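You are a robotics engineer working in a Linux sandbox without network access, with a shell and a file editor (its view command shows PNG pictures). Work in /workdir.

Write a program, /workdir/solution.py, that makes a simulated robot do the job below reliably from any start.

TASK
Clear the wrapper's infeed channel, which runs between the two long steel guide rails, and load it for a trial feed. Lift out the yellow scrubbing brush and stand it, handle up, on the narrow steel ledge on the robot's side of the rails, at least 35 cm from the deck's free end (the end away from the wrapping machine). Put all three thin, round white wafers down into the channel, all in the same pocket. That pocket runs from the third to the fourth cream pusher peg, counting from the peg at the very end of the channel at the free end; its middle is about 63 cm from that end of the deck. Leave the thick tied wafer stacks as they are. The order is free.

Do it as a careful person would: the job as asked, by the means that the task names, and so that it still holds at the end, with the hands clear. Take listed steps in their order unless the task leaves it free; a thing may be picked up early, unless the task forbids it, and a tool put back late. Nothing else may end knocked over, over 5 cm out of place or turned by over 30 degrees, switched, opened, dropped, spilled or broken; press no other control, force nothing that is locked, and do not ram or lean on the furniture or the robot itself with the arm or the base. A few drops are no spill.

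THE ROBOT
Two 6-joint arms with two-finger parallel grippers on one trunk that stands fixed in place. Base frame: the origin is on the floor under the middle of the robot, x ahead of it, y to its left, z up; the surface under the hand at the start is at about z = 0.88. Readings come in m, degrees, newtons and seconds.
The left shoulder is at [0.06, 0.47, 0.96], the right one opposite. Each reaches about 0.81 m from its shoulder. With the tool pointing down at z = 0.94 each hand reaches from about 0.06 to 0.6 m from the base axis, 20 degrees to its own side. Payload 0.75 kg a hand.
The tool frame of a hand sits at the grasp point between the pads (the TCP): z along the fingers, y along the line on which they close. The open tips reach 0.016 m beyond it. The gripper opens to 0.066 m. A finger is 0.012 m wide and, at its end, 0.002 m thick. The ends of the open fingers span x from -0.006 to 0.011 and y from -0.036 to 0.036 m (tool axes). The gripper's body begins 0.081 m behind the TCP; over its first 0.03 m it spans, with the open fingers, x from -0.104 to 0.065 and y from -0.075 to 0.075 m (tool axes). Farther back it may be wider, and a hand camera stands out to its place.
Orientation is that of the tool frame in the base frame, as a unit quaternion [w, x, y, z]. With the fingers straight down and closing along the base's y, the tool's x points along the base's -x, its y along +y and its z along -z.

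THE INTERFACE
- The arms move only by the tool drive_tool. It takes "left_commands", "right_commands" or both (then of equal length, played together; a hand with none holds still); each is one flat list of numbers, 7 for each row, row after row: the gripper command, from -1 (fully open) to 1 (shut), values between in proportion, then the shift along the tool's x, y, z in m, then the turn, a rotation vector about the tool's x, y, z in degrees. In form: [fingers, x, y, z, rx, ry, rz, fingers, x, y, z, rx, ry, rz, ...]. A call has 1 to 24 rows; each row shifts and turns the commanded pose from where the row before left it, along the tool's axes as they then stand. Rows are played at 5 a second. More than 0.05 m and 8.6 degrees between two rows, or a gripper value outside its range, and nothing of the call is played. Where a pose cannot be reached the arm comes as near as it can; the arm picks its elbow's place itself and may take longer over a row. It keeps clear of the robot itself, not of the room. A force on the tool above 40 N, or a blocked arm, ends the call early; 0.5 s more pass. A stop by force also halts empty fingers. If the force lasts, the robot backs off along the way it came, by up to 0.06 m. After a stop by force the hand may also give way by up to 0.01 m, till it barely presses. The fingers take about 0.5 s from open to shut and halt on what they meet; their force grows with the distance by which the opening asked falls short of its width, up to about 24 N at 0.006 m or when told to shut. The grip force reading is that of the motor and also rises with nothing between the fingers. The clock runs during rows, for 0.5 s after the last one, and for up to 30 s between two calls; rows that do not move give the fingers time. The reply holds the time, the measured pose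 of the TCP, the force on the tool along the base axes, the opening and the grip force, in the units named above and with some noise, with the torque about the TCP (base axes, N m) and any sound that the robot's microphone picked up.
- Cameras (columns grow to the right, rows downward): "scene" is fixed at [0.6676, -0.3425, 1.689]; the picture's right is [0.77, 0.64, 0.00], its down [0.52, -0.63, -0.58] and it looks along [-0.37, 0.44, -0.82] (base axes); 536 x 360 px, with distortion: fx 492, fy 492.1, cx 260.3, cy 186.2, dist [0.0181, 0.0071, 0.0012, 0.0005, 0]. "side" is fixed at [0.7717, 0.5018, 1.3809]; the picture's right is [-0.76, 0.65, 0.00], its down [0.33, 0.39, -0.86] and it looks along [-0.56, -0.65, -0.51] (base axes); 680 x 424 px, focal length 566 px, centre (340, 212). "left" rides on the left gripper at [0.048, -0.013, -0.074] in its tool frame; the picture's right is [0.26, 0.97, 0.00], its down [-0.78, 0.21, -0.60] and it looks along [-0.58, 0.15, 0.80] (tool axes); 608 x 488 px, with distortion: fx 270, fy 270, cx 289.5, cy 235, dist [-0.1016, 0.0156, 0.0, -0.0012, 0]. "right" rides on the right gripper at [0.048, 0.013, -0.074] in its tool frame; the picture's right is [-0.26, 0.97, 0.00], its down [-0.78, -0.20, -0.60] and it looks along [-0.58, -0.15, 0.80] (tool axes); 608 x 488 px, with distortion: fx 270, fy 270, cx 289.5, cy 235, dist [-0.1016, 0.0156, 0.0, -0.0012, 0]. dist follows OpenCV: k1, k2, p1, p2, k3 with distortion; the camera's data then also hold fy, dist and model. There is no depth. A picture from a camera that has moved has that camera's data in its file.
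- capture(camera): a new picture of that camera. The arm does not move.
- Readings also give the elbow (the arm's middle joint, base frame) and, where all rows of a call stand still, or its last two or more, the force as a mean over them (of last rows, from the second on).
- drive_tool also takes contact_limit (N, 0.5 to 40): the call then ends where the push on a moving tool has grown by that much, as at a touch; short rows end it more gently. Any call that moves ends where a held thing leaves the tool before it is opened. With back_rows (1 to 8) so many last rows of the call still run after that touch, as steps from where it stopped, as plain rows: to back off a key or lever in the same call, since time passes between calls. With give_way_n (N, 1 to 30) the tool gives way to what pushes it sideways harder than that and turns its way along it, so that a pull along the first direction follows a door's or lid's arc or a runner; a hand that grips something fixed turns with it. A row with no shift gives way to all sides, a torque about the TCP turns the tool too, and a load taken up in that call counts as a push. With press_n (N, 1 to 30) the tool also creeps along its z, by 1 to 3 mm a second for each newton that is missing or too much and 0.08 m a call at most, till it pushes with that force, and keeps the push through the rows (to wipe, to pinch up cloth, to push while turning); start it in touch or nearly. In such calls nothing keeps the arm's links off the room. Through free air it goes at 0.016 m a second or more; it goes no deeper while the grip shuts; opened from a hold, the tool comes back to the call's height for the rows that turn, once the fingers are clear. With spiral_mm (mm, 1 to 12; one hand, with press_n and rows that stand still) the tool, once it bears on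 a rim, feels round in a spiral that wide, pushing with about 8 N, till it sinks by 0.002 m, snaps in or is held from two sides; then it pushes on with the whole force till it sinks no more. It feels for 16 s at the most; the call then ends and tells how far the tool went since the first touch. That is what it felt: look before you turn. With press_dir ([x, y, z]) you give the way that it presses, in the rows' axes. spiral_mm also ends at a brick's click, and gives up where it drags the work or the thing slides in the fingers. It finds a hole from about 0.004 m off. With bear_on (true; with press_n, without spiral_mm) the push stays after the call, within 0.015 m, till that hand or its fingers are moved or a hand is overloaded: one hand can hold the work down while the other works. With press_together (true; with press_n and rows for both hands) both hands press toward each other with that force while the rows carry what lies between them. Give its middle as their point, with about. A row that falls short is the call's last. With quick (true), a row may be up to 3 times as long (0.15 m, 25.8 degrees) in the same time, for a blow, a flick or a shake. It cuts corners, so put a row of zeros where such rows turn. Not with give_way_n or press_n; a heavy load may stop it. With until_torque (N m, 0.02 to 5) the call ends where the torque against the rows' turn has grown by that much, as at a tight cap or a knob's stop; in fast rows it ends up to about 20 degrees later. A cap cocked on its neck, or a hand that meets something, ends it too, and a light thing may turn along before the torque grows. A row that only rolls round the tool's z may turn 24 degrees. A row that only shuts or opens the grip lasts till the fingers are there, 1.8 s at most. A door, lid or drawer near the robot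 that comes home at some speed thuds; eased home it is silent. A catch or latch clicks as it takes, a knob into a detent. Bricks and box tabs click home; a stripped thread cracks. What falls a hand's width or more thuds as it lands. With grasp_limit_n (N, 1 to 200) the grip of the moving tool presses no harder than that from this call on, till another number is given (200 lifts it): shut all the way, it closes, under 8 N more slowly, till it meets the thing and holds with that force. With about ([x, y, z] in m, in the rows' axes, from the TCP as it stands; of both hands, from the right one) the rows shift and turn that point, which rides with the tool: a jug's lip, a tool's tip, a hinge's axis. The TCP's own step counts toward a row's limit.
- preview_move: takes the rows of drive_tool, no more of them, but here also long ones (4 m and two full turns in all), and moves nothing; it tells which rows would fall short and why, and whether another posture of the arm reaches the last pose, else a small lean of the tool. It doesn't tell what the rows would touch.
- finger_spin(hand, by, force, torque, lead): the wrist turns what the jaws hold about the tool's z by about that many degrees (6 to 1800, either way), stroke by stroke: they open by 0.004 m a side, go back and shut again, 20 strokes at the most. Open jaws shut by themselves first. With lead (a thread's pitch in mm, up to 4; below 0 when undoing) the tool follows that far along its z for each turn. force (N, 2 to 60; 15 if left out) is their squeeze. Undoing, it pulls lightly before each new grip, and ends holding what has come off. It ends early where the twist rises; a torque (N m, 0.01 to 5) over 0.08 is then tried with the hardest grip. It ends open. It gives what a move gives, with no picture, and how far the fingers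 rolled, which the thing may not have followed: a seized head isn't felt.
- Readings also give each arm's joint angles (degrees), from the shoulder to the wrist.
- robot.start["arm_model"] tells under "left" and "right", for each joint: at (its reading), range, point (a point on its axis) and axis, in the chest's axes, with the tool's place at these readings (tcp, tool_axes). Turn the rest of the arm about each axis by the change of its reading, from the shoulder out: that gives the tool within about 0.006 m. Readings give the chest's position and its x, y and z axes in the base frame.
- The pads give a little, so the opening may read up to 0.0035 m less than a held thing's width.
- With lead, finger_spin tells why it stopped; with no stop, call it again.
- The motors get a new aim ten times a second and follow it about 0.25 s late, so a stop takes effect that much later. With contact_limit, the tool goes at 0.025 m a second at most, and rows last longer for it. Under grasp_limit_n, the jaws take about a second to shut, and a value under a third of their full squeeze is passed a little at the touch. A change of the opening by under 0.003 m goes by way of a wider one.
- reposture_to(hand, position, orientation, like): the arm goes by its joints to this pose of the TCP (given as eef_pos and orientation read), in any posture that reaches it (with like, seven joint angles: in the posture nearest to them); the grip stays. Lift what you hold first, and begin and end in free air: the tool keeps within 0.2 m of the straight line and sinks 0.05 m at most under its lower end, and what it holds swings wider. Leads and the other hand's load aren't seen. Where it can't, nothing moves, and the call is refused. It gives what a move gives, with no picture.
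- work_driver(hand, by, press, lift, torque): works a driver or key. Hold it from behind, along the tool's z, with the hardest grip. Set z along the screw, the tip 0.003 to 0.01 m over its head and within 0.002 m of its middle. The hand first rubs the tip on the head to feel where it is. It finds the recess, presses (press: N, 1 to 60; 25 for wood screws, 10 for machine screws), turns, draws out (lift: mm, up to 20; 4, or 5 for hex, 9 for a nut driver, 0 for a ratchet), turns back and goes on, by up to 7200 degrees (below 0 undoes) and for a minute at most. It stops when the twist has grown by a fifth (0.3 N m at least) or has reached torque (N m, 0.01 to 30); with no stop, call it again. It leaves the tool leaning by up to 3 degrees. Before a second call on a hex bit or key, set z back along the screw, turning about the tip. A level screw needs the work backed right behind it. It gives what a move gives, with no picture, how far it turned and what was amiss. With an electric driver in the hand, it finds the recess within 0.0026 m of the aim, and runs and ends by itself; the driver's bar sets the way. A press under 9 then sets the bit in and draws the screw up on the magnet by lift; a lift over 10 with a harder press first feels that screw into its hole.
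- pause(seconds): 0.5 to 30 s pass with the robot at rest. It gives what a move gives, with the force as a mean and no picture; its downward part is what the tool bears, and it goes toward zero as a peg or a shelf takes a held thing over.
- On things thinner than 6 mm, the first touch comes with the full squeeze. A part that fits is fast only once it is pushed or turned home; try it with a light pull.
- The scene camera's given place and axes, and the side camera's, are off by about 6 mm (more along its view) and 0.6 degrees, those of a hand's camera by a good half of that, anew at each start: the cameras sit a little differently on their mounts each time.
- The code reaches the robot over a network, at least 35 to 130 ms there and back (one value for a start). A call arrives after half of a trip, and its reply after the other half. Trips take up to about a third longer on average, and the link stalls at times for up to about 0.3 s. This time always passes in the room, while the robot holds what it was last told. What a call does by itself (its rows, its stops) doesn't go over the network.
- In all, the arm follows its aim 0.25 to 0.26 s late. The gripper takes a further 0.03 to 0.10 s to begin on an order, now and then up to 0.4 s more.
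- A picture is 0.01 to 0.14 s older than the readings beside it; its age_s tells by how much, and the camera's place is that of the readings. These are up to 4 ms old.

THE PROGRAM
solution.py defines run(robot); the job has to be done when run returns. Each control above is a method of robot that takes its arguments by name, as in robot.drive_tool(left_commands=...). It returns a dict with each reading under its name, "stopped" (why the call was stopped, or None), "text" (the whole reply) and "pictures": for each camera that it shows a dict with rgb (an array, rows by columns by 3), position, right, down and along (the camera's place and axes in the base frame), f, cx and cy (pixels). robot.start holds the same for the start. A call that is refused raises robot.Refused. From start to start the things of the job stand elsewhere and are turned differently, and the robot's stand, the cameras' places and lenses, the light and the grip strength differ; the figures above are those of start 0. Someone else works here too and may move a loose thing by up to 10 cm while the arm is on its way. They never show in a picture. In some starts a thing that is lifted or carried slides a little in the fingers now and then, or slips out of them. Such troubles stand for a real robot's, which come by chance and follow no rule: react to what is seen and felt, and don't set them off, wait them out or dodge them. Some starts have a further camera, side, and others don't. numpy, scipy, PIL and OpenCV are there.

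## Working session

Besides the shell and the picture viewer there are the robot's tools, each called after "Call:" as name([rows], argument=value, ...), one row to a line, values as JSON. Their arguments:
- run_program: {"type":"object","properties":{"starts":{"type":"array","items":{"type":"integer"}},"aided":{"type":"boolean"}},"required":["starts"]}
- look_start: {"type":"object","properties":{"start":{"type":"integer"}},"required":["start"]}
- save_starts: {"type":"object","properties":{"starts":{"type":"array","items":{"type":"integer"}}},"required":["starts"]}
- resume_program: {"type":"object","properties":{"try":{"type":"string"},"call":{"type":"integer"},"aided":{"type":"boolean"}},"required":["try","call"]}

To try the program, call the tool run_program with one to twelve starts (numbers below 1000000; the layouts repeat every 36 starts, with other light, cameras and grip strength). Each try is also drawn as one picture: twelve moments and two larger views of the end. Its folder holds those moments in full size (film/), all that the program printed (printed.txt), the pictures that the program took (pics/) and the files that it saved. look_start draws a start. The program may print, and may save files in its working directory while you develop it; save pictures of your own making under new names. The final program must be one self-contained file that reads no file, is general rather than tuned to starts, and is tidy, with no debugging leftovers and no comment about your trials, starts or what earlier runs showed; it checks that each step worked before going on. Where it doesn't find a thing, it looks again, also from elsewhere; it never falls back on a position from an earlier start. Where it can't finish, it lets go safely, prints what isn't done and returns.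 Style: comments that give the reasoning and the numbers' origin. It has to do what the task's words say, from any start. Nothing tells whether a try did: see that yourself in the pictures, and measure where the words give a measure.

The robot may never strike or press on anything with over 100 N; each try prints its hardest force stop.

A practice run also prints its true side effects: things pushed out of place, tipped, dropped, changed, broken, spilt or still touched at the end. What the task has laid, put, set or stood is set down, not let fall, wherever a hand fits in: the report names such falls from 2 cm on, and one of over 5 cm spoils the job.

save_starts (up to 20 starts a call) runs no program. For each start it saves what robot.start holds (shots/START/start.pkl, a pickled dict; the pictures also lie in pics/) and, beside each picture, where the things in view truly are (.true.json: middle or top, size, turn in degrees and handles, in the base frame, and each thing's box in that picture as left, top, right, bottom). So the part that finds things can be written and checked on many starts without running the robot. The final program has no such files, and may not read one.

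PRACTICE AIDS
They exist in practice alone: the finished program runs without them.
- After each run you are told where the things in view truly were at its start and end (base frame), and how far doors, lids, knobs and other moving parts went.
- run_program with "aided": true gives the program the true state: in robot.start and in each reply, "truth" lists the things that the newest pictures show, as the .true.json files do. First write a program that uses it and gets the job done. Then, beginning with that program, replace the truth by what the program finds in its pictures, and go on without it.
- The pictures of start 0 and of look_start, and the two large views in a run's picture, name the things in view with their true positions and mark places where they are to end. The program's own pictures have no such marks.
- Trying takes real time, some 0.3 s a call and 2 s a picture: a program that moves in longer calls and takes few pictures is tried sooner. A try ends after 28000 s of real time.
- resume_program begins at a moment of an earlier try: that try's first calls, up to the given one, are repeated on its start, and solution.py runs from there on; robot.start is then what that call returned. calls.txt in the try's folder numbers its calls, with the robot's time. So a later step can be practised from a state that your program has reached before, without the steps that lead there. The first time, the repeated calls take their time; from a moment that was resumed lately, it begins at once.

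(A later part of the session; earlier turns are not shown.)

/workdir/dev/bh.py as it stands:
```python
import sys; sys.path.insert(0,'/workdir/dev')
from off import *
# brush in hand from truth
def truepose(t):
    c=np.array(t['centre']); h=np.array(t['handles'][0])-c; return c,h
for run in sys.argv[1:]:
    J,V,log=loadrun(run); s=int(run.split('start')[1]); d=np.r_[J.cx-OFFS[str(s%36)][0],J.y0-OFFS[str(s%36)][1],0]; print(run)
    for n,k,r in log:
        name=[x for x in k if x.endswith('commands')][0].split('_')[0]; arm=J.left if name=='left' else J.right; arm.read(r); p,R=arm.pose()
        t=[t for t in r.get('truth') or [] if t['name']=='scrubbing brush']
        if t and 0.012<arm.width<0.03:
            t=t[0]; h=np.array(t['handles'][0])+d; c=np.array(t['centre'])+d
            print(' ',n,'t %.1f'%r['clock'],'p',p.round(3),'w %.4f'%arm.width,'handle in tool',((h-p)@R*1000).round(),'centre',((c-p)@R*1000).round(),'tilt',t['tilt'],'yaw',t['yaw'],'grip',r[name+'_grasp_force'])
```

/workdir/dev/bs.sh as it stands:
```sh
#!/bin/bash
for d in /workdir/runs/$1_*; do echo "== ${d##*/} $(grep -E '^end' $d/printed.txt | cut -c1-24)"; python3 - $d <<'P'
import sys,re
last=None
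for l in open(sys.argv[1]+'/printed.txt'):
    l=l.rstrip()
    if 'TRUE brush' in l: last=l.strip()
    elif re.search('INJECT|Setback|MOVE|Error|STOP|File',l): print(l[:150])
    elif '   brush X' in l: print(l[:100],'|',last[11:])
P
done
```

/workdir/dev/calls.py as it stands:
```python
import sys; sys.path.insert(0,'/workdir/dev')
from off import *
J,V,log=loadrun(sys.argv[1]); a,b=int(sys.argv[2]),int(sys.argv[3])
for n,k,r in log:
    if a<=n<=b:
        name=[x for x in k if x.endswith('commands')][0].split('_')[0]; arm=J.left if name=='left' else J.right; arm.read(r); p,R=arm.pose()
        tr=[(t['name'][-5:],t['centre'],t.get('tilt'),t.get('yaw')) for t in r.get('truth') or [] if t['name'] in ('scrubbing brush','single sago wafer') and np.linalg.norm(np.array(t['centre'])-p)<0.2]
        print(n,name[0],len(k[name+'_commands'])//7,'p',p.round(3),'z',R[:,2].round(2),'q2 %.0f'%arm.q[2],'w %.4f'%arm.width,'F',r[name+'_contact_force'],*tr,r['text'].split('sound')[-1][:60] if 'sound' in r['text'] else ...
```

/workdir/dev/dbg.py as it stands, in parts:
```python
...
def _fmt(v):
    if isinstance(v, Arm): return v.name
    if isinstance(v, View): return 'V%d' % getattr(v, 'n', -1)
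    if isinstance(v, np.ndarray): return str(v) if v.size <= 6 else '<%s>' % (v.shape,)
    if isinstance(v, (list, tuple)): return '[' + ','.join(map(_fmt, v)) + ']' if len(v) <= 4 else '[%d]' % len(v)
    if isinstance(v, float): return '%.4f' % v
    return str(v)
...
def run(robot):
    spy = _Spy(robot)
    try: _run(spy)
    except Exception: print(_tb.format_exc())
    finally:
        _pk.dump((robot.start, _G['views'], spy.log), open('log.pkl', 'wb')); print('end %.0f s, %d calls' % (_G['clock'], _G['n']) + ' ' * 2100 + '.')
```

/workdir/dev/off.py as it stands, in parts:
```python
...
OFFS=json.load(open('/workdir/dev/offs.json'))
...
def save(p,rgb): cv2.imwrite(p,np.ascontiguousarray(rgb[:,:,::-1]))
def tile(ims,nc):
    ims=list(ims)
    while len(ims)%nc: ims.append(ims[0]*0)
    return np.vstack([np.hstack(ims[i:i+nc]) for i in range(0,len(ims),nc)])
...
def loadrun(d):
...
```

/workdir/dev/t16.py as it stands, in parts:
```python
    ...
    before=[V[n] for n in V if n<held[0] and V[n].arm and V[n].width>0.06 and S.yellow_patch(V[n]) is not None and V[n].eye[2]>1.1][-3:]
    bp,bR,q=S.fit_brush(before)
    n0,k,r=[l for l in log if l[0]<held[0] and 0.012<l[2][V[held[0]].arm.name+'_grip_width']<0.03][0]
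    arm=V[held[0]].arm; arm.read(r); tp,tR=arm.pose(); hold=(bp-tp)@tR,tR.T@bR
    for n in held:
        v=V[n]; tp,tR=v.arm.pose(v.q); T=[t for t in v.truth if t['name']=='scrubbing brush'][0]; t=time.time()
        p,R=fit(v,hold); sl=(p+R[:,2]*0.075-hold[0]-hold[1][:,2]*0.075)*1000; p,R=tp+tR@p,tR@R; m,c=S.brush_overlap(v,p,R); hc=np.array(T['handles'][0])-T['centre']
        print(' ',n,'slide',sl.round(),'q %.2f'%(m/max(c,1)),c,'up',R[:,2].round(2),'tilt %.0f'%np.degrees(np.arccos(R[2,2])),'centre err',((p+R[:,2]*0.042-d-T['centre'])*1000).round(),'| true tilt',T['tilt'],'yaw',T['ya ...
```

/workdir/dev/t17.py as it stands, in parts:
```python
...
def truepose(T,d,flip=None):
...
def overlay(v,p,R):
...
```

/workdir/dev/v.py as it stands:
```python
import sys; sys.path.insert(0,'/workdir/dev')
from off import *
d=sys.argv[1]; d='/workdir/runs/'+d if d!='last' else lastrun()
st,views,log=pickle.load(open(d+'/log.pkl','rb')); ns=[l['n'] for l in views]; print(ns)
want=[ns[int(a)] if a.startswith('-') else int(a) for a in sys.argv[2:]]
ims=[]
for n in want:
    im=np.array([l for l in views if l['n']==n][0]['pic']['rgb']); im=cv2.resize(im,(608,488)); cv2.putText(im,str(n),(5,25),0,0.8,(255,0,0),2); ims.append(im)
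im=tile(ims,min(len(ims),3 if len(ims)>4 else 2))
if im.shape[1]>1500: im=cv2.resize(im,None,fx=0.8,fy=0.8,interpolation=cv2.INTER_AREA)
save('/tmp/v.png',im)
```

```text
truly, at the start (base frame, m): scrubbing brush middle [0.65, 0.222, 0.922], turned 90.0 degrees; rear ledge top [0.455, 0.52, 0.88], turned 90.0 degrees; single sago wafer middle [0.48, 0.152, 0.882], turned -153.0 degrees; tail feed pocket top [0.65, 0.227, 0.88], turned 90.0 degrees; single sago wafer middle [0.498, 0.045, 0.882], turned -83.0 degrees; single sago wafer middle [0.497, -0.088, 0.882], turned -25.0 degrees; chain pusher middle [0.65, 0.335, 0.882], slid to -0.0 (shut -0.104, open 0.004); chain pusher middle [0.65, 0.12, 0.882], slid to -0.0 (shut -0.104, open 0.004); chain pusher middle [0.65, -0.095, 0.882], slid to -0.0 (shut -0.104, open 0.004)
truly, at the end (base frame, m): scrubbing brush middle [0.472, 0.496, 0.922], turned 91.0 degrees; rear ledge top [0.455, 0.52, 0.88], turned 90.0 degrees; single sago wafer middle [0.48, 0.152, 0.882], turned -153.0 degrees; tail feed pocket top [0.65, 0.227, 0.88], turned 90.0 degrees; single sago wafer middle [0.498, 0.045, 0.882], turned -83.0 degrees; single sago wafer middle [0.497, -0.088, 0.882], turned -25.0 degrees; fanned tied wafer stack middle [0.65, 0.604, 0.916], turned 90.0 degrees; chain pusher middle [0.65, 0.55, 0.882], slid to -0.0 (shut -0.104, open 0.004); sliding guide rail middle [0.723, 0.588, 0.903], slid to 0.0 (shut 0.0, open 0.03); chain pusher middle [0.65, 0.765, 0.882], slid to -0.0 (shut -0.104, open 0.004); long tied wafer stack middle [0.65, 0.817, 0.916], turned 90.0 degrees; medium tied wafer stack middle [0.45, 0.9, 0.917], turned 90.0 degrees; chain carrier middle [0.645, 0.454, 0.794], slid to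 0.0 (shut -0.793, open 1.32); chain pusher middle [0.65, 0.335, 0.882], slid to -0.0 (shut -0.104, open 0.004)
truly, parts that move: chain pusher slides from -104 (shut) to 4 (open) mm: -0 at the start, -0 to -0 on the way, -0 at the end; chain carrier slides from -793 (shut) to 1320 (open) mm: 0 at the start, 0 to 0 on the way, 0 at the end; sliding guide rail slides from 0 (shut) to 30 (open) mm: 0 at the start, 0 to 0 on the way, 0 at the end; chain carrier slides from -460 (shut) to 1653 (open) mm: 0 at the start, 0 to 0 on the way, 0 at the end; chain carrier slides from -363 (shut) to 1749 (open) mm: 0 at the start, 0 to 0 on the way, 0 at the end; chain carrier slides from -244 (shut) to 1868 (open) mm: 0 at the start, 0 to 0 on the way, 0 at the end; chain carrier slides from -148 (shut) to 1965 (open) mm: 0 at the start, 0 to 0 on the way, 0 at the end; chain pusher slides from -95 (shut) to 13 (open) mm: -0 at the start, -0 to -0 on the way, -0 at the end
yaw 90.0
        TRUE brush [0.483 0.496 0.931] tilt 4 yaw 90.0
        TRUE brush [0.482 0.496 0.925] tilt 4 yaw 90.0
        TRUE brush [0.483 0.495 0.924] tilt 4 yaw 90.0
        TRUE brush [0.475 0.495 0.922] tilt 0 yaw 92.0
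        TRUE brush [0.472 0.496 0.922] tilt 0 yaw 91.0
 167.3 #98   >find_brush
   brush X -0.177 [0.474 0.5   0.922] [-0.03  1.    0.  ] [0. 0. 1.]
end 174 s, 104 calls                                                                                                                                                                                                                                                                                                                                                                                                                                                                                                                                                                                                                                                                                                                                                                                                                                                                                                                                                                                                                                                                                                                                                                                                                                                                                                                                                                                                                                                                                                                                                                                                                                                                                                                                                                                                                                                                                                                                                                                                                                                                                                                                                                                    .

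start 6: the program ran to its end; ended at 211 s after 130 calls; force stops 0; side effects: none; picture: runs/020_start6/film.png
truly, at the start (base frame, m): scrubbing brush middle [0.55, -0.078, 0.922], turned 90.0 degrees; rear ledge top [0.355, 0.22, 0.88], turned 90.0 degrees; single sago wafer middle [0.348, 0.237, 0.882], turned 178.0 degrees; tail feed pocket top [0.55, -0.073, 0.88], turned 90.0 degrees; single sago wafer middle [0.322, 0.118, 0.882], turned 115.0 degrees; single sago wafer middle [0.365, -0.223, 0.882], turned -91.0 degrees; chain pusher middle [0.55, -0.18, 0.882], slid to -0.0 (shut -0.104, open 0.004); chain pusher middle [0.55, 0.035, 0.882], slid to -0.0 (shut -0.104, open 0.004); chain pusher middle [0.55, 0.25, 0.882], slid to -0.0 (shut -0.104, open 0.004); fanned tied wafer stack middle [0.55, 0.304, 0.916], turned 90.0 degrees; chain pusher middle [0.55, -0.395, 0.882], slid to -0.0 (shut -0.104, open 0.004); sliding guide rail middle [0.623, 0.287, 0.903], slid to 0.0 (shut 0.0, open 0.03)
truly, at the end (base frame, m): scrubbing brush middle [0.383, -0.235, 0.922], turned 90.0 degrees; rear ledge top [0.355, 0.22, 0.88], turned 90.0 degrees; single sago wafer middle [0.348, 0.237, 0.882], turned 178.0 degrees; tail feed pocket top [0.55, -0.073, 0.88], turned 90.0 degrees; single sago wafer middle [0.322, 0.118, 0.882], turned 115.0 degrees; single sago wafer middle [0.302, -0.091, 0.882], turned -91.0 degrees; chain pusher middle [0.55, -0.395, 0.882], slid to -0.0 (shut -0.104, open 0.004); chain pusher middle [0.55, -0.18, 0.882], slid to -0.0 (shut -0.104, open 0.004); medium tied wafer stack middle [0.35, 0.6, 0.917], turned 90.0 degrees; long tied wafer stack middle [0.74, -0.29, 0.917], turned 84.0 degrees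; long tied wafer stack middle [0.55, 0.517, 0.916], turned 90.0 degrees; wafer crumb middle [0.452, 0.062, 0.926], turned 95.0 degrees; long tied wafer stack middle [0.75, -0.12, 0.917], turned 102.0 degrees; chain pusher middle [0.55, 0.035, 0.882], slid to -0.0 (shut -0.104, open 0.004); chain pusher middle [0.55, -0.609, 0.873], slid to -0.0 (shut -0.095, open 0.013); tail clamp knob middle [0.722, -0.51, 0.906], turned to 0.0 degrees (shut 0.0, open 180.0)
truly, parts that move: chain pusher slides from -104 (shut) to 4 (open) mm: -0 at the start, -0 to -0 on the way, -0 at the end; sliding guide rail slides from 0 (shut) to 30 (open) mm: 0 at the start, 0 to 0 on the way, 0 at the end; chain pusher slides from -95 (shut) to 13 (open) mm: -0 at the start, -0 to -0 on the way, -0 at the end; tail clamp knob turns from 0 (shut) to 180 (open) degrees: 0 at the start, 0 to 0 on the way, 0 at the end; chain carrier slides from -244 (shut) to 1868 (open) mm: 0 at the start, 0 to 0 on the way, 0 at the end; chain carrier slides from -148 (shut) to 1965 (open) mm: 0 at the start, 0 to 0 on the way, 0 at the end; chain carrier slides from -363 (shut) to 1749 (open) mm: 0 at the start, 0 to 0 on the way, 0 at the end; chain carrier slides from -31 (shut) to 2082 (open) mm: 0 at the start, 0 to 0 on the way, 0 at the end
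UE brush [ 0.381 -0.239  0.929] tilt 5 yaw 90.0
        TRUE brush [ 0.382 -0.237  0.923] tilt 1 yaw 90.0
        TRUE brush [ 0.382 -0.236  0.922] tilt 0 yaw 90.0
        TRUE brush [ 0.382 -0.235  0.922] tilt 0 yaw 90.0
        TRUE brush [ 0.383 -0.235  0.922] tilt 0 yaw 90.0
 203.7 #124   >find_brush
   brush X -0.166 [ 0.38  -0.238  0.922] [-0.01  1.    0.  ] [0. 0. 1.]
end 211 s, 130 calls                                                                                                                                                                                                                                                                                                                                                                                                                                                                                                                                                                                                                                                                                                                                                                                                                                                                                                                                                                                                                                                                                                                                                                                                                                                                                                                                                                                                                                                                                                                                                                                                                                                                                                                                                                                                                                                                                                                                                                                                                                                                                  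                                                                                                  .

start 12: the program ran to its end; ended at 216 s after 130 calls; force stops 0; side effects: none; picture: runs/020_start12/film.png
truly, at the start (base frame, m): scrubbing brush middle [0.6, -0.128, 0.922], turned 90.0 degrees; rear ledge top [0.405, 0.17, 0.88], turned 90.0 degrees; single sago wafer middle [0.373, 0.061, 0.882], turned 164.0 degrees; single sago wafer middle [0.379, -0.089, 0.882], turned -43.0 degrees; single sago wafer middle [0.391, -0.219, 0.882], turned -177.0 degrees; chain pusher middle [0.6, -0.23, 0.882], slid to -0.0 (shut -0.104, open 0.004); chain pusher middle [0.6, -0.015, 0.882], slid to -0.0 (shut -0.104, open 0.004); chain pusher middle [0.6, 0.2, 0.882], slid to -0.0 (shut -0.104, open 0.004); fanned tied wafer stack middle [0.6, 0.254, 0.916], turned 90.0 degrees; chain carrier middle [0.596, -0.23, 0.794], slid to 0.0 (shut -0.46, open 1.653); chain carrier middle [0.596, -0.112, 0.794], slid to 0.0 (shut -0.578, open 1.534); chain carrier middle [0.596, -0.015, 0.794], slid to 0.0 (shut -0.675, open 1.438)
truly, at the end (base frame, m): scrubbing brush middle [0.424, 0.179, 0.922], turned 92.0 degrees; rear ledge top [0.405, 0.17, 0.88], turned 90.0 degrees; single sago wafer middle [0.365, 0.044, 0.882], turned 164.0 degrees; tail feed pocket top [0.6, -0.123, 0.88], turned 90.0 degrees; single sago wafer middle [0.379, -0.089, 0.882], turned -43.0 degrees; single sago wafer middle [0.35, -0.221, 0.882], turned -177.0 degrees; wafer crumb middle [0.502, 0.012, 0.926], turned 95.0 degrees; fanned tied wafer stack middle [0.6, 0.254, 0.916], turned 90.0 degrees; chain pusher middle [0.6, 0.2, 0.882], slid to -0.0 (shut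 -0.104, open 0.004); chain pusher middle [0.6, -0.015, 0.882], slid to -0.0 (shut -0.104, open 0.004); sliding guide rail middle [0.673, 0.237, 0.903], slid to 0.0 (shut 0.0, open 0.03); chain carrier middle [0.596, 0.2, 0.794], slid to 0.0 (shut -0.89, open 1.223); chain carrier middle [0.596, -0.015, 0.794], slid to 0.0 (shut -0.675, open 1.438); chain pusher middle [0.6, 0.318, 0.782], slid to -0.0 (shut -0.004, open 0.104); chain pusher middle [0.6, -0.445, 0.882], slid to -0.0 (shut -0.104, open 0.004); long tied wafer stack middle [0.6, 0.467, 0.916], turned 90.0 degrees
truly, parts that move: chain pusher slides from -104 (shut) to 4 (open) mm: -0 at the start, -0 to -0 on the way, -0 at the end; chain carrier slides from -460 (shut) to 1653 (open) mm: 0 at the start, 0 to 0 on the way, 0 at the end; chain carrier slides from -578 (shut) to 1534 (open) mm: 0 at the start, 0 to 0 on the way, 0 at the end; chain carrier slides from -675 (shut) to 1438 (open) mm: 0 at the start, 0 to 0 on the way, 0 at the end; sliding guide rail slides from 0 (shut) to 30 (open) mm: 0 at the start, 0 to 0 on the way, 0 at the end; chain pusher slides from -4 (shut) to 104 (open) mm: -0 at the start, -0 to -0 on the way, -0 at the end; chain carrier slides from -890 (shut) to 1223 (open) mm: 0 at the start, 0 to 0 on the way, 0 at the end; chain carrier slides from -244 (shut) to 1868 (open) mm: 0 at the start, 0 to 0 on the way, 0 at the end
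 0.0173
        TRUE brush [0.421 0.178 0.934] tilt 5 yaw 94.0
        TRUE brush [0.421 0.178 0.929] tilt 5 yaw 94.0
        TRUE brush [0.421 0.178 0.925] tilt 5 yaw 94.0
        TRUE brush [0.421 0.179 0.924] tilt 5 yaw 94.0
        TRUE brush [0.424 0.179 0.922] tilt 0 yaw 92.0
 199.3 #122   >find_brush
   brush X -0.178 [0.424 0.176 0.922] [-0.02  1.    0.  ] [0. 0. 1.]
end 216 s, 130 calls                                                                                                                                                                                                                                                                                                                                                                                                                                                                                                                                                                                                                                                                                                                                                                                                                                                                                                                                                                                                                                                                                                                                                                                                                                                                                                                                                                                                                                                                                                                                                                                                                                                                                                                                                                                                                                                                                                                                                                                                                                                                                  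                                                                                                  .

start 15: the program ran to its end; ended at 151 s after 94 calls; force stops 1, the hardest at 40 N; side effects: none; picture: runs/020_start15/film.png
truly, at the start (base frame, m): scrubbing brush middle [0.55, 0.122, 0.922], turned 90.0 degrees; rear ledge top [0.355, 0.42, 0.88], turned 90.0 degrees; single sago wafer middle [0.338, 0.096, 0.882], turned 168.0 degrees; single sago wafer middle [0.39, -0.028, 0.882], turned 30.0 degrees; single sago wafer middle [0.371, -0.211, 0.882], turned -150.0 degrees; medium tied wafer stack middle [0.35, 0.8, 0.917], turned 90.0 degrees; long tied wafer stack middle [0.35, 0.95, 0.917], turned 90.0 degrees; long tied wafer stack middle [0.55, 0.717, 0.916], turned 90.0 degrees; chain pusher middle [0.55, 0.665, 0.882], slid to -0.0 (shut -0.104, open 0.004); chain pusher middle [0.55, 0.88, 0.882], slid to -0.0 (shut -0.104, open 0.004); chain pusher middle [0.55, -0.195, 0.882], slid to -0.0 (shut -0.104, open 0.004); chain pusher middle [0.55, 0.02, 0.882], slid to -0.0 (shut -0.104, open 0.004); short tied wafer stack middle [0.55, 0.98, 0.916], turned 90.0 degrees; fanned tied wafer stack middle [0.55, 0.504, 0.916], turned 90.0 degrees; chain carrier middle [0.546, -0.077, 0.794], slid to 0.0 (shut -0.363, open 1.749); chain carrier middle [0.546, 0.568, 0.794], slid to 0.0 (shut -1.008, open 1.104)
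truly, at the end (base frame, m): scrubbing brush middle [0.384, 0.393, 0.922], turned 90.0 degrees; rear ledge top [0.355, 0.42, 0.88], turned 90.0 degrees; single sago wafer middle [0.338, 0.096, 0.882], turned 168.0 degrees; tail feed pocket top [0.55, 0.127, 0.88], turned 90.0 degrees; single sago wafer middle [0.39, -0.028, 0.882], turned 30.0 degrees; single sago wafer middle [0.371, -0.211, 0.882], turned -150.0 degrees; fanned tied wafer stack middle [0.55, 0.504, 0.916], turned 90.0 degrees; chain pusher middle [0.55, 0.45, 0.882], slid to -0.0 (shut -0.104, open 0.004); sliding guide rail middle [0.623, 0.487, 0.903], slid to 0.0 (shut 0.0, open 0.03); chain pusher middle [0.55, 0.235, 0.882], slid to -0.0 (shut -0.104, open 0.004); chain pusher middle [0.55, 0.665, 0.882], slid to -0.0 (shut -0.104, open 0.004); chain carrier middle [0.546, 0.353, 0.794], slid to 0.0 (shut -0.793, open 1.32); chain carrier middle [0.546, 0.568, 0.794], slid to 0.0 (shut -1.008, open 1.104); long tied wafer stack middle [0.55, 0.717, 0.916], turned 90.0 degrees; chain carrier middle [0.546, 0.235, 0.794], slid to 0.0 (shut -0.675, open 1.438); medium tied wafer stack middle [0.35, 0.8, 0.917], turned 90.0 degrees
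truly, parts that move: chain pusher slides from -104 (shut) to 4 (open) mm: -0 at the start, -0 to -0 on the way, -0 at the end; chain carrier slides from -363 (shut) to 1749 (open) mm: 0 at the start, 0 to 0 on the way, 0 at the end; chain carrier slides from -1008 (shut) to 1104 (open) mm: 0 at the start, 0 to 0 on the way, 0 at the end; chain carrier slides from -244 (shut) to 1868 (open) mm: 0 at the start, 0 to 0 on the way, 0 at the end; sliding guide rail slides from 0 (shut) to 30 (open) mm: 0 at the start, 0 to 0 on the way, 0 at the end; chain pusher slides from -4 (shut) to 104 (open) mm: -0 at the start, -0 to -0 on the way, -0 at the end; chain carrier slides from -460 (shut) to 1653 (open) mm: 0 at the start, 0 to 0 on the way, 0 at the end; chain pusher slides from -95 (shut) to 13 (open) mm: -0 at the start, -0 to -0 on the way, -0 at the end
0. 0.] w 0.0209
        TRUE brush [0.382 0.395 0.932] tilt 0 yaw 90.0
        TRUE brush [0.382 0.395 0.927] tilt 0 yaw 90.0
        TRUE brush [0.382 0.395 0.923] tilt 0 yaw 90.0
        TRUE brush [0.383 0.394 0.922] tilt 0 yaw 90.0
        TRUE brush [0.384 0.393 0.922] tilt 0 yaw 90.0
 143.2 #88   >find_brush
   brush X -0.164 [0.382 0.393 0.922] [-0.  1.  0.] [0. 0. 1.]
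end 150 s, 94 calls                                                                                                                                                                                                                                                                                                                                                                                                                                                                                                                                                                                                                                                                                                                                                                                                                                                                                                                                                                                                                                                                                                                                                                                                                                                                                                                                                                                                                                                                                                                                                                                                                                                                                                                                                                                                                                                                                                                                                                                                                                                                                                                                                                                    .

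start 17: the program ran to its end; ended at 174 s after 111 calls; force stops 0; side effects: none; picture: runs/020_start17/film.png
truly, at the start (base frame, m): scrubbing brush middle [0.55, 0.222, 0.922], turned 90.0 degrees; rear ledge top [0.355, 0.52, 0.88], turned 90.0 degrees; single sago wafer middle [0.329, 0.145, 0.882], turned 160.0 degrees; tail feed pocket top [0.55, 0.227, 0.88], turned 90.0 degrees; single sago wafer middle [0.325, 0.017, 0.882], turned -18.0 degrees; single sago wafer middle [0.386, -0.109, 0.882], turned 106.0 degrees; chain pusher middle [0.55, 0.335, 0.882], slid to -0.0 (shut -0.104, open 0.004); chain pusher middle [0.55, -0.095, 0.882], slid to -0.0 (shut -0.104, open 0.004); chain pusher middle [0.55, 0.12, 0.882], slid to -0.0 (shut -0.104, open 0.004); chain carrier middle [0.545, 0.335, 0.794], slid to 0.0 (shut -0.675, open 1.438); chain pusher middle [0.55, 0.55, 0.882], slid to -0.0 (shut -0.104, open 0.004); fanned tied wafer stack middle [0.55, 0.604, 0.916], turned 90.0 degrees; chain pusher middle [0.55, 0.239, 0.782], slid to -0.0 (shut -0.004, open 0.104); sliding guide rail middle [0.623, 0.588, 0.903], slid to 0.0 (shut 0.0, open 0.03); chain pusher middle [0.55, -0.308, 0.873], slid to -0.0 (shut -0.095, open 0.013); long tied wafer stack middle [0.75, 0.18, 0.917], turned 102.0 degrees
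truly, at the end (base frame, m): scrubbing brush middle [0.393, 0.495, 0.922], turned 90.0 degrees; rear ledge top [0.355, 0.52, 0.88], turned 90.0 degrees; single sago wafer middle [0.329, 0.145, 0.882], turned 160.0 degrees; tail feed pocket top [0.55, 0.227, 0.88], turned 90.0 degrees; single sago wafer middle [0.325, 0.017, 0.882], turned -18.0 degrees; single sago wafer middle [0.386, -0.109, 0.882], turned 106.0 degrees; fanned tied wafer stack middle [0.55, 0.604, 0.916], turned 90.0 degrees; chain pusher middle [0.55, 0.55, 0.882], slid to -0.0 (shut -0.104, open 0.004); sliding guide rail middle [0.623, 0.588, 0.903], slid to 0.0 (shut 0.0, open 0.03); chain pusher middle [0.55, 0.765, 0.882], slid to -0.0 (shut -0.104, open 0.004); chain pusher middle [0.55, 0.335, 0.882], slid to -0.0 (shut -0.104, open 0.004); chain carrier middle [0.545, 0.335, 0.794], slid to 0.0 (shut -0.675, open 1.438); long tied wafer stack middle [0.74, 0.82, 0.917], turned 98.0 degrees; chain pusher middle [0.55, -0.308, 0.873], slid to -0.0 (shut -0.095, open 0.013)
truly, parts that move: chain pusher slides from -104 (shut) to 4 (open) mm: -0 at the start, -0 to -0 on the way, -0 at the end; chain carrier slides from -675 (shut) to 1438 (open) mm: 0 at the start, 0 to 0 on the way, 0 at the end; chain pusher slides from -4 (shut) to 104 (open) mm: -0 at the start, -0 to -0 on the way, -0 at the end; sliding guide rail slides from 0 (shut) to 30 (open) mm: 0 at the start, 0 to 0 on the way, 0 at the end; chain pusher slides from -95 (shut) to 13 (open) mm: -0 at the start, -0 to -0 on the way, -0 at the end; tail clamp knob turns from 0 (shut) to 180 (open) degrees: 0 at the start, 0 to 0 on the way, 0 at the end; chain carrier slides from -793 (shut) to 1320 (open) mm: 0 at the start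, 0 to 0 on the way, 0 at the end; chain carrier slides from -363 (shut) to 1749 (open) mm: 0 at the start, 0 to 0 on the way, 0 at the end
aw 90.0
        TRUE brush [0.385 0.495 0.925] tilt 2 yaw 90.0
        TRUE brush [0.386 0.495 0.923] tilt 1 yaw 90.0
        TRUE brush [0.387 0.495 0.922] tilt 0 yaw 90.0
        TRUE brush [0.392 0.495 0.922] tilt 0 yaw 90.0
        TRUE brush [0.393 0.495 0.922] tilt 0 yaw 90.0
 167.2 #105   >find_brush
   brush X -0.156 [0.392 0.498 0.922] [-0.01  1.    0.  ] [0. 0. 1.]
end 174 s, 111 calls                                                                                                                                                                                                                                                                                                                                                                                                                                                                                                                                                                                                                                                                                                                                                                                                                                                                                                                                                                                                                                                                                                                                                                                                                                                                                                                                                                                                                                                                                                                                                                                                                                                                                                                                                                                                                                                                                                                                      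                                                                                                                                                                                                                                              .

start 25: the program ran to its end; ended at 174 s after 108 calls; force stops 0; side effects: brush tipped; brush was dropped, not set down; scrubbing brush was let fall 8 cm into its place; picture: runs/020_start25/film.png
truly, at the start (base frame, m): scrubbing brush middle [0.55, -0.178, 0.922], turned 90.0 degrees; rear ledge top [0.355, 0.12, 0.88], turned 90.0 degrees; single sago wafer middle [0.356, 0.126, 0.882], turned 111.0 degrees; tail feed pocket top [0.55, -0.173, 0.88], turned 90.0 degrees; single sago wafer middle [0.319, -0.124, 0.882], turned -109.0 degrees; single sago wafer middle [0.317, -0.236, 0.882], turned -69.0 degrees; medium tied wafer stack middle [0.35, 0.5, 0.917], turned 90.0 degrees; long tied wafer stack middle [0.55, 0.417, 0.916], turned 90.0 degrees; long tied wafer stack middle [0.35, 0.65, 0.917], turned 90.0 degrees; chain pusher middle [0.55, 0.365, 0.882], slid to -0.0 (shut -0.104, open 0.004); chain pusher middle [0.55, 0.58, 0.882], slid to -0.0 (shut -0.104, open 0.004); short tied wafer stack middle [0.55, 0.68, 0.916], turned 90.0 degrees; chain pusher middle [0.55, -0.28, 0.882], slid to -0.0 (shut -0.104, open 0.004); fanned tied wafer stack middle [0.55, 0.204, 0.916], turned 90.0 degrees; chain pusher middle [0.55, -0.065, 0.882], slid to -0.0 (shut -0.104, open 0.004); chain pusher middle [0.55, -0.495, 0.882], slid to -0.0 (shut -0.104, open 0.004)
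truly, at the end (base frame, m): scrubbing brush middle [0.337, -0.184, 0.907], turned 89.0 degrees; rear ledge top [0.355, 0.12, 0.88], turned 90.0 degrees; single sago wafer middle [0.356, 0.126, 0.882], turned 111.0 degrees; tail feed pocket top [0.55, -0.173, 0.88], turned 90.0 degrees; single sago wafer middle [0.152, -0.126, 0.048], turned -170.0 degrees; single sago wafer middle [0.302, -0.234, 0.882], turned -69.0 degrees; chain pusher middle [0.55, -0.065, 0.882], slid to -0.0 (shut -0.104, open 0.004); chain pusher middle [0.55, -0.28, 0.882], slid to -0.0 (shut -0.104, open 0.004); chain pusher middle [0.55, -0.495, 0.882], slid to -0.0 (shut -0.104, open 0.004); chain pusher middle [0.55, 0.15, 0.882], slid to -0.0 (shut -0.104, open 0.004); fanned tied wafer stack middle [0.55, 0.204, 0.916], turned 90.0 degrees
truly, parts that move: chain pusher slides from -104 (shut) to 4 (open) mm: -0 at the start, -0 to -0 on the way, -0 at the end; sliding guide rail slides from 0 (shut) to 30 (open) mm: 0 at the start, 0 to 0 on the way, 0 at the end; chain pusher slides from -95 (shut) to 13 (open) mm: -0 at the start, -0 to -0 on the way, -0 at the end; tail clamp knob turns from 0 (shut) to 180 (open) degrees: 0 at the start, 0 to 0 on the way, 0 at the end; chain carrier slides from -460 (shut) to 1653 (open) mm: 0 at the start, 0 to 0 on the way, 0 at the end; chain carrier slides from -363 (shut) to 1749 (open) mm: 0 at the start, 0 to 0 on the way, 0 at the end; chain carrier slides from -675 (shut) to 1438 (open) mm: 0 at the start, 0 to 0 on the way, 0 at the end; chain pusher slides from -4 (shut) to 104 (open) mm: -0 at the start, -0 to -0 on the way, -0 at the end
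.float64(0.23599999999999993): np.float64(1.5638800000000002), np.float64(0.25599999999999984): np.float64(1.4750800000000002), np.float64(0.27599999999999986): np.float64(0.45027999999999974)}
   MOVE left w 0.022 op 0.036 d-4 [ 0.43 -0.6  -0.67] -> [0.38  0.276 0.894] x [-0. -1. -0.] up [ 0. -0.  1.] [6, 3, 40, 2]
Setback: the brush is not where it was
 172.4 #107 >recover
end 174 s, 108 calls                                                                                                                                                                                                                                                                                                                                                                                                                                                                                                                                                                                                                                                                                                                                                                                                                                                                                                                                                                                                                                                                                                                                                                                                                                                                                                                                                                                                                                                                                                                                                                                                                                                                                                                                                                                                                                                                                                                                                                                                                                                                                  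                                                                                                  .
```

```bash
cd /workdir; sed -i "s/' ' \* 2100/' ' * 2600/; s/    if isinstance(v, float): return/    if isinstance(v, dict): return '{%d}' % len(v)\n    if isinstance(v, float): return/" dev/dbg.py; dev/bs.sh 020 | cut -c1-140
```

```text
== 020_start0 end 196 s, 111 calls    
   brush X 0.002 [0.552 0.023 0.922] [0. 1. 0.] [0. 0. 1.] | [0.55  0.022 0.922] tilt 0 yaw 90.0
   MOVE left w 0.022 op 0.048 d12 [ 0.23 -0.65 -0.72] -> [0.384 0.3   0.894] x [ 0.  1. -0.] up [-0.  0.  1.] [6, 10, 16, 2]
   MOVE left w 0.022 op 0.048 d12 [ 0.23 -0.65 -0.72] -> [0.384 0.3   0.894] x [ 0.  1. -0.] up [-0.  0.  1.] [6, 10, 16, 2]
   INJECT at 5 of 10 [0.4539 0.0151 1.0193]
Setback: injected drop
   brush X -0.088 [0.462 0.019 0.966] [0.02 1.   0.  ] [-0.03  0.    1.  ] | [0.461 0.014 0.967] tilt 0 yaw 89.0
   MOVE left w 0.022 op 0.048 d16 [-0.01 -0.5  -0.87] -> [0.384 0.3   0.894] x [ 0.  1. -0.] up [-0.  0.  1.] [3, 5, 17, 2]
   MOVE left w 0.022 op 0.048 d16 [-0.01 -0.5  -0.87] -> [0.384 0.3   0.894] x [ 0.  1. -0.] up [-0.  0.  1.] [3, 5, 17, 2]
   MOVE left w 0.022 op 0.048 d19 [-0.01 -0.5  -0.87] -> [0.384 0.3   0.894] x [-0.  1. -0.] up [-0.  0.  1.] [1, 5, 17, 2]
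   brush X -0.162 [0.388 0.3   0.922] [-0.  1.  0.] [0. 0. 1.] | [0.386 0.296 0.922] tilt 0 yaw 90.0
== 020_start1 end 172 s, 99 calls     
   brush X 0.002 [0.604 0.069 0.922] [0. 1. 0.] [0. 0. 1.] | [0.6   0.072 0.922] tilt 0 yaw 90.0
   MOVE left w 0.022 op 0.048 d8 [ 0.5  -0.43 -0.75] -> [0.437 0.365 0.894] x [ 0.  1. -0.] up [-0.  0.  1.] [6, 10, 17, 2]
   MOVE left w 0.022 op 0.048 d8 [ 0.5  -0.43 -0.75] -> [0.437 0.365 0.894] x [ 0.  1. -0.] up [-0.  0.  1.] [6, 10, 17, 2]
   MOVE left w 0.022 op 0.048 d4 [ 0.5  -0.43 -0.75] -> [0.437 0.425 0.894] x [-0.  1.  0.] up [-0. -0.  1.] [1, 10, 20, 2]
   INJECT at 5 of 11 [0.5261 0.0654 1.0347]
Setback: injected drop
   brush X -0.089 [0.514 0.063 0.965] [ 0.21  0.98 -0.03] [0.04 0.03 1.  ] | [0.509 0.06  0.967] tilt 0 yaw 79.0
   MOVE left w 0.022 op 0.048 d16 [-0.15 -0.68 -0.72] -> [0.437 0.365 0.894] x [-0.  1.  0.] up [-0. -0.  1.] [3, 5, 18, 2]
   MOVE left w 0.022 op 0.048 d16 [-0.15 -0.68 -0.72] -> [0.437 0.365 0.894] x [-0.  1.  0.] up [-0. -0.  1.] [3, 5, 18, 2]
   brush X -0.162 [0.441 0.362 0.922] [-0.02  1.    0.  ] [0. 0. 1.] | [0.437 0.359 0.922] tilt 0 yaw 91.0
== 020_start12 end 216 s, 130 calls    
   brush X -0.002 [ 0.6   -0.129  0.922] [-0.  1.  0.] [0. 0. 1.] | [ 0.6   -0.128  0.922] tilt 0 yaw 90.0
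   MOVE right w 0.022 op 0.048 d12 [ 0.23  0.65 -0.72] -> [ 0.436 -0.288  0.894] x [-0.  1. -0.] up [0. 0. 1.] [6, 10, 10, 2]
   MOVE right w 0.022 op 0.048 d12 [ 0.23  0.65 -0.72] -> [ 0.436 -0.288  0.894] x [-0.  1. -0.] up [0. 0. 1.] [6, 10, 10, 2]
   MOVE right w 0.022 op 0.048 d4 [ 0.23  0.65 -0.72] -> [ 0.436 -0.288  0.894] x [-0.  1. -0.] up [0. 0. 1.] [1, 10, 10, 2]
   INJECT at 4 of 11 [ 0.536  -0.1204  1.0298]
Setback: injected drop
   brush X 0.009 [ 0.611 -0.12   0.918] [-0.04  1.    0.03] [0.67 0.   0.74] | [ 0.612 -0.12   0.92 ] tilt 46 yaw 92.0
   MOVE right w 0.022 op 0.036 d-0 [ 0.49  0.48 -0.73] -> [0.436 0.172 0.894] x [-0.  1. -0.] up [0. 0. 1.] [7, 10, 19, 2]
   MOVE right w 0.022 op 0.036 d-0 [ 0.49  0.48 -0.73] -> [0.436 0.172 0.894] x [-0.  1. -0.] up [0. 0. 1.] [7, 10, 19, 2]
   MOVE right w 0.022 op 0.036 d-6 [ 0.49  0.48 -0.73] -> [0.428 0.172 0.9  ] x [-0.  1. -0.] up [0.21 0.   0.98] [1, 10, 19, 2]
   MOVE right w 0.022 op 0.036 d-14 [ 0.9   0.43 -0.09] -> [0.436 0.172 0.894] x [-0.  1. -0.] up [0. 0. 1.] [1, 2, 1, 2]
   brush X -0.178 [0.424 0.176 0.922] [-0.02  1.    0.  ] [0. 0. 1.] | [0.424 0.179 0.922] tilt 0 yaw 92.0
== 020_start15 end 150 s, 94 calls     
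   brush X 0.001 [0.547 0.122 0.922] [-0.01  1.    0.  ] [0. 0. 1.] | [0.55  0.122 0.922] tilt 0 yaw 90.0
   MOVE left w 0.022 op 0.048 d16 [ 0.   -0.5  -0.87] -> [0.38  0.396 0.894] x [-0.  1.  0.] up [-0. -0.  1.] [6, 10, 16, 2]
   MOVE left w 0.022 op 0.048 d16 [ 0.   -0.5  -0.87] -> [0.38  0.396 0.894] x [-0.  1.  0.] up [-0. -0.  1.] [6, 10, 16, 2]
   INJECT at 8 of 10 [0.3967 0.114  1.0141]
   STOP #56 stopped in row 3 (left hand): the force on the tool passed its limit at 40 N (the readings are from after the stop); the command
Setback: the left arm stopped in row 3 (left hand): the force on the tool passed its limit at 40 N (the readings are from after the stop); t
   brush X -0.001 [0.545 0.122 0.922] [-0.  1.  0.] [0. 0. 1.] | [0.547 0.122 0.922] tilt 0 yaw 90.0
   MOVE left w 0.022 op 0.048 d16 [ 0.   -0.5  -0.87] -> [0.38  0.396 0.894] x [-0.  1.  0.] up [-0. -0.  1.] [6, 10, 16, 2]
   MOVE left w 0.022 op 0.048 d16 [ 0.   -0.5  -0.87] -> [0.38  0.396 0.894] x [-0.  1.  0.] up [-0. -0.  1.] [6, 10, 16, 2]
   brush X -0.164 [0.382 0.393 0.922] [-0.  1.  0.] [0. 0. 1.] | [0.384 0.393 0.922] tilt 0 yaw 90.0
== 020_start17 end 174 s, 111 calls    
   brush X 0.002 [0.55  0.223 0.922] [-0.  1.  0.] [0. 0. 1.] | [0.55  0.222 0.922] tilt 0 yaw 90.0
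   MOVE left w 0.022 op 0.048 d16 [ 0.   -0.26 -0.97] -> [0.382 0.495 0.894] x [-0.  1. -0.] up [0. 0. 1.] [6, 10, 16, 2]
   MOVE left w 0.022 op 0.048 d16 [ 0.   -0.26 -0.97] -> [0.382 0.495 0.894] x [-0.  1. -0.] up [0. 0. 1.] [6, 10, 16, 2]
   INJECT at 6 of 10 [0.4327 0.219  1.0125]
Setback: injected drop
Setback: the left arm fell short of its aim
   brush X -0.104 [0.444 0.221 0.964] [0.01 1.   0.02] [-0.04 -0.02  1.  ] | [0.444 0.22  0.967] tilt 0 yaw 89.0
   MOVE left w 0.022 op 0.048 d16 [ 0.    0.02 -1.  ] -> [0.382 0.495 0.894] x [-0.  1. -0.] up [0. 0. 1.] [3, 4, 16, 2]
   MOVE left w 0.022 op 0.048 d16 [ 0.    0.02 -1.  ] -> [0.382 0.495 0.894] x [-0.  1. -0.] up [0. 0. 1.] [3, 4, 16, 2]
   brush X -0.156 [0.392 0.498 0.922] [-0.01  1.    0.  ] [0. 0. 1.] | [0.393 0.495 0.922] tilt 0 yaw 90.0
== 020_start25 end 174 s, 108 calls    
   brush X 0.000 [ 0.547 -0.178  0.922] [-0.  1.  0.] [0. 0. 1.] | [ 0.55  -0.178  0.922] tilt 0 yaw 90.0
   MOVE right w 0.022 op 0.048 d16 [-0.    0.26 -0.97] -> [ 0.38  -0.344  0.894] x [-0.  1. -0.] up [0. 0. 1.] [6, 10, 10, 2]
   MOVE right w 0.022 op 0.048 d16 [-0.    0.26 -0.97] -> [ 0.38  -0.344  0.894] x [-0.  1. -0.] up [0. 0. 1.] [6, 10, 10, 2]
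   INJECT at 8 of 10 [ 0.3968 -0.1741  1.0125]
Setback: injected drop
   brush X -0.210 [ 0.336 -0.183  0.915] [0.02 1.   0.03] [-0.98  0.02 -0.19] | [ 0.337 -0.184  0.907] tilt 100 yaw 89.0
   MOVE left w 0.022 op 0.036 d0 [ 0.44 -0.58 -0.68] -> [0.38  0.276 0.894] x [-0. -1. -0.] up [ 0. -0.  1.] [6, 3, 40, 2]
Setback: the brush is not where it was
   brush X -0.210 [ 0.336 -0.182  0.914] [0.03 1.   0.02] [-0.97  0.03 -0.22] | [ 0.337 -0.184  0.907] tilt 100 yaw 89.0
   MOVE left w 0.022 op 0.036 d-4 [ 0.43 -0.6  -0.67] -> [0.38  0.276 0.894] x [-0. -1. -0.] up [ 0. -0.  1.] [6, 3, 40, 2]
Setback: the brush is not where it was
== 020_start3 end 174 s, 104 calls    
   brush X 0.001 [0.652 0.227 0.922] [-0.  1.  0.] [0. 0. 1.] | [0.65  0.222 0.922] tilt 0 yaw 90.0
   MOVE left w 0.022 op 0.048 d12 [ 0.23 -0.65 -0.72] -> [0.485 0.497 0.894] x [-0.  1. -0.] up [0. 0. 1.] [6, 10, 16, 2]
   MOVE left w 0.022 op 0.048 d12 [ 0.23 -0.65 -0.72] -> [0.485 0.497 0.894] x [-0.  1. -0.] up [0. 0. 1.] [6, 10, 16, 2]
   INJECT at 3 of 10 [0.5877 0.2189 1.0193]
Setback: injected drop
   brush X -0.060 [0.59  0.223 0.964] [-0.02  1.    0.02] [ 0.07 -0.02  1.  ] | [0.588 0.22  0.967] tilt 0 yaw 91.0
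   MOVE left w 0.022 op 0.048 d12 [ 0.21 -0.23 -0.95] -> [0.485 0.497 0.894] x [-0.  1. -0.] up [0. 0. 1.] [3, 6, 16, 2]
   MOVE left w 0.022 op 0.048 d12 [ 0.21 -0.23 -0.95] -> [0.485 0.497 0.894] x [-0.  1. -0.] up [0. 0. 1.] [3, 6, 16, 2]
   brush X -0.177 [0.474 0.5   0.922] [-0.03  1.    0.  ] [0. 0. 1.] | [0.472 0.496 0.922] tilt 0 yaw 91.0
== 020_start6 end 211 s, 130 calls    
   brush X -0.000 [ 0.546 -0.081  0.922] [0.01 1.   0.  ] [0. 0. 1.] | [ 0.55  -0.078  0.922] tilt 0 yaw 90.0
   MOVE right w 0.022 op 0.048 d16 [ 0.01  0.67 -0.74] -> [ 0.38  -0.246  0.894] x [-0.  1.  0.] up [-0. -0.  1.] [6, 10, 10, 2]
   MOVE right w 0.022 op 0.048 d16 [ 0.01  0.67 -0.74] -> [ 0.38  -0.246  0.894] x [-0.  1.  0.] up [-0. -0.  1.] [6, 10, 10, 2]
Setback: the brush cannot be carried on
   brush X -0.001 [ 0.544 -0.076  0.922] [-0.01  1.    0.  ] [0. 0. 1.] | [ 0.548 -0.075  0.922] tilt 0 yaw 90.0
   MOVE right w 0.022 op 0.048 d16 [-0.    0.67 -0.74] -> [ 0.38  -0.246  0.894] x [-0.  1.  0.] up [-0. -0.  1.] [6, 10, 11, 2]
   MOVE right w 0.022 op 0.048 d16 [-0.    0.67 -0.74] -> [ 0.38  -0.246  0.894] x [-0.  1.  0.] up [-0. -0.  1.] [6, 10, 11, 2]
   INJECT at 1 of 6 [ 0.5444 -0.0658  0.9674]
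Setback: injected drop
   brush X -0.001 [ 0.545 -0.079  0.922] [-0.01  1.    0.  ] [0. 0. 1.] | [ 0.548 -0.076  0.922] tilt 0 yaw 90.0
   MOVE right w 0.022 op 0.048 d16 [-0.01  0.67 -0.74] -> [ 0.38  -0.246  0.894] x [-0.  1.  0.] up [-0. -0.  1.] [6, 10, 10, 2]
   MOVE right w 0.022 op 0.048 d16 [-0.01  0.67 -0.74] -> [ 0.38  -0.246  0.894] x [-0.  1.  0.] up [-0. -0.  1.] [6, 10, 10, 2]
   MOVE right w 0.022 op 0.048 d3 [ 0.    0.67 -0.74] -> [ 0.38  -0.246  0.894] x [-0.  1.  0.] up [-0. -0.  1.] [3, 2, 1, 2]
   MOVE right w 0.022 op 0.048 d17 [ 0.07  0.59 -0.81] -> [ 0.38  -0.246  0.894] x [-0.  1.  0.] up [-0. -0.  1.] [1, 1, 1, 2]
   brush X -0.166 [ 0.38  -0.238  0.922] [-0.01  1.    0.  ] [0. 0. 1.] | [ 0.383 -0.235  0.922] tilt 0 yaw 90.0
```

```bash
cd /workdir/dev; python3 calls.py 020_start15 53 57 | cut -c1-200; grep -h HELD ../runs/020_start6/printed.txt | head -3; python3 bh.py 020_start6 | head -4; grep -B1 -A1 "0.048\]" ../runs/020_start25/printed.txt | cut -c1-150 | head; grep "TRUE wafer" ../runs/020_start25/printed.txt; sed -i 's/        p,R=fit(v,hold)/        p,R=S.fit_held_brush(v,hold)/; s/bp,bR,q=S.fit_brush(before)/(bp,bR),q=S.fit_brush(before)/; s/for n in held:/for n in held[:2]:/' t16.py; python3 t16.py 020_start6 020_start1 020_start12 | cut -c1-150
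```

```text
53 l 4 p [0.546 0.114 0.941] z [ 0.   -0.5  -0.86] q2 50 w 0.0210 F [-2.6, 3.3, 5.9] ('brush', [0.549, 0.121, 0.922], 0, 90.0) 
54 l 9 p [0.548 0.114 1.011] z [ 0.   -0.49 -0.87] q2 33 w 0.0203 F [-31.8, 17.1, -11.4] ('brush', [0.551, 0.123, 0.994], 1, 91.0) 
56 l 9 p [0.541 0.114 1.011] z [ 0.   -0.49 -0.87] q2 37 w 0.0203 F [-27.5, 14.7, -11.0] ('brush', [0.544, 0.123, 0.994], 1, 90.0) 
57 l 15 p [0.544 0.112 0.938] z [-0.01 -0.5  -0.87] q2 50 w 0.0203 F [17.6, -8.5, 15.0] ('brush', [0.547, 0.122, 0.922], 0, 90.0) 
   HELD up [ 0.08 -0.18  0.98] slide [-15.   0.  17.] w 0.0231
   HELD up [-0.    0.01  1.  ] slide [-6.  0.  7.] w 0.0233
   HELD up [ 0.01 -0.01  1.  ] slide [-5.  0.  6.] w 0.0233
020_start6
  70 t 112.1 p [ 0.547 -0.07   0.945] w 0.0231 handle in tool [ -7.  -1. -20.] centre [-23.  -1.  10.] tilt 0 yaw 90.0 grip 20.6
  71 t 114.6 p [ 0.544 -0.07   1.013] w 0.0231 handle in tool [ -7.  -1. -20.] centre [-22.  -1.  11.] tilt 0 yaw 90.0 grip 21.0
  73 t 120.3 p [ 0.545 -0.067  0.945] w 0.0231 handle in tool [ -7.  -0. -21.] centre [-23.  -0.  10.] tilt 0 yaw 90.0 grip 21.2
        TRUE brush [ 0.337 -0.184  0.907] tilt 100 yaw 89.0
        TRUE wafer [ 0.152 -0.126  0.048] tilt 0 yaw -170.0
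Setback: injected drop
        TRUE wafer [0.356 0.126 0.882] tilt 0 yaw 111.0
        TRUE wafer [ 0.319 -0.124  0.882] tilt 0 yaw -109.0
        TRUE wafer [ 0.317 -0.236  0.882] tilt 0 yaw -69.0
        TRUE wafer [ 0.318 -0.235  0.882] tilt 0 yaw -69.0
        TRUE wafer [ 0.305 -0.235  0.882] tilt 0 yaw -69.0
        TRUE wafer [ 0.301 -0.235  0.882] tilt 0 yaw -69.0
        TRUE wafer [ 0.301 -0.234  0.882] tilt 0 yaw -69.0
        TRUE wafer [ 0.302 -0.234  0.882] tilt 0 yaw -69.0
        TRUE wafer [ 0.263 -0.116  0.877] tilt 29 yaw -115.0
        TRUE wafer [ 0.152 -0.126  0.048] tilt 0 yaw -170.0
020_start6
  72 slide [-7.  0.  8.] q 0.63 31212 up [ 0.  -0.1  1. ] tilt 5 centre err [ 2. -0. -9.] | true tilt 0 yaw 90.0 hc [ 0. -9. 33.] 0.2s
  106 slide [-5.  0.  6.] q 0.60 32283 up [ 0.   -0.01  1.  ] tilt 0 centre err [ 2.  0. -7.] | true tilt 1 yaw 90.0 hc [ 0. -9. 33.] 0.2s
020_start1
  55 slide [-6.  0.  2.] q 0.59 41634 up [ 0.18 -0.    0.98] tilt 10 centre err [ 1.  4. -5.] | true tilt 6 yaw 90.0 hc [ 3. -9. 32.] 0.3s
  77 slide [ 3.  0. -5.] q 0.77 38376 up [0.04 0.03 1.  ] tilt 3 centre err [ 1.  3. -3.] | true tilt 1 yaw 79.0 hc [ -1. -10.  33.] 0.3s
020_start12
  71 slide [-6.  0.  7.] q 0.55 29610 up [ 0.02 -0.02  1.  ] tilt 2 centre err [ 1. -5. -7.] | true tilt 1 yaw 90.0 hc [ 1. -9. 33.] 0.2s
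  107 slide [-7. -0. 42.] q 0.40 27477 up [-0.64 -0.28  0.71] tilt 44 centre err [ 56.  19. -21.] | true tilt 46 yaw 92.0 hc [24. -9. 23.] 0.4s
```

```bash
cd /workdir/dev; python3 v.py 020_start25 -1 | tail -1; python3 - <<'E'
from t17 import *
ims=[]
for a in ('020_start6:72','020_start12:107','020_start25:-1','020_start25:-3','020_start1:55','020_start25:-2'):
    run,n=a.split(':'); J,V,log=loadrun(run); s=int(run.split('start')[1]); d=np.r_[J.cx-OFFS[str(s%36)][0],J.y0-OFFS[str(s%36)][1],0]
    v=V[int(n)] if int(n)>0 else V[list(V)[int(n)]]; T=[t for t in v.truth if t['name']=='scrubbing brush'][0]; im=overlay(v,*truepose(T,d)); im[v.yellow<0]=v.rgb[v.yellow<0]*[1,0.75,0.75]; ims.append(im)
save('/tmp/v.png',cv2.resize(tile(ims,3),None,fx=0.8,fy=0.8,interpolation=cv2.INTER_AREA))
E
```

```text
[3, 5, 7, 9, 11, 13, 15, 17, 19, 23, 25, 27, 29, 31, 33, 35, 37, 40, 42, 44, 46, 48, 50, 57, 59, 61, 65, 72, 74, 76, 78, 82, 87, 89, 91, 93, 95, 97, 99, 101, 103, 107]
```

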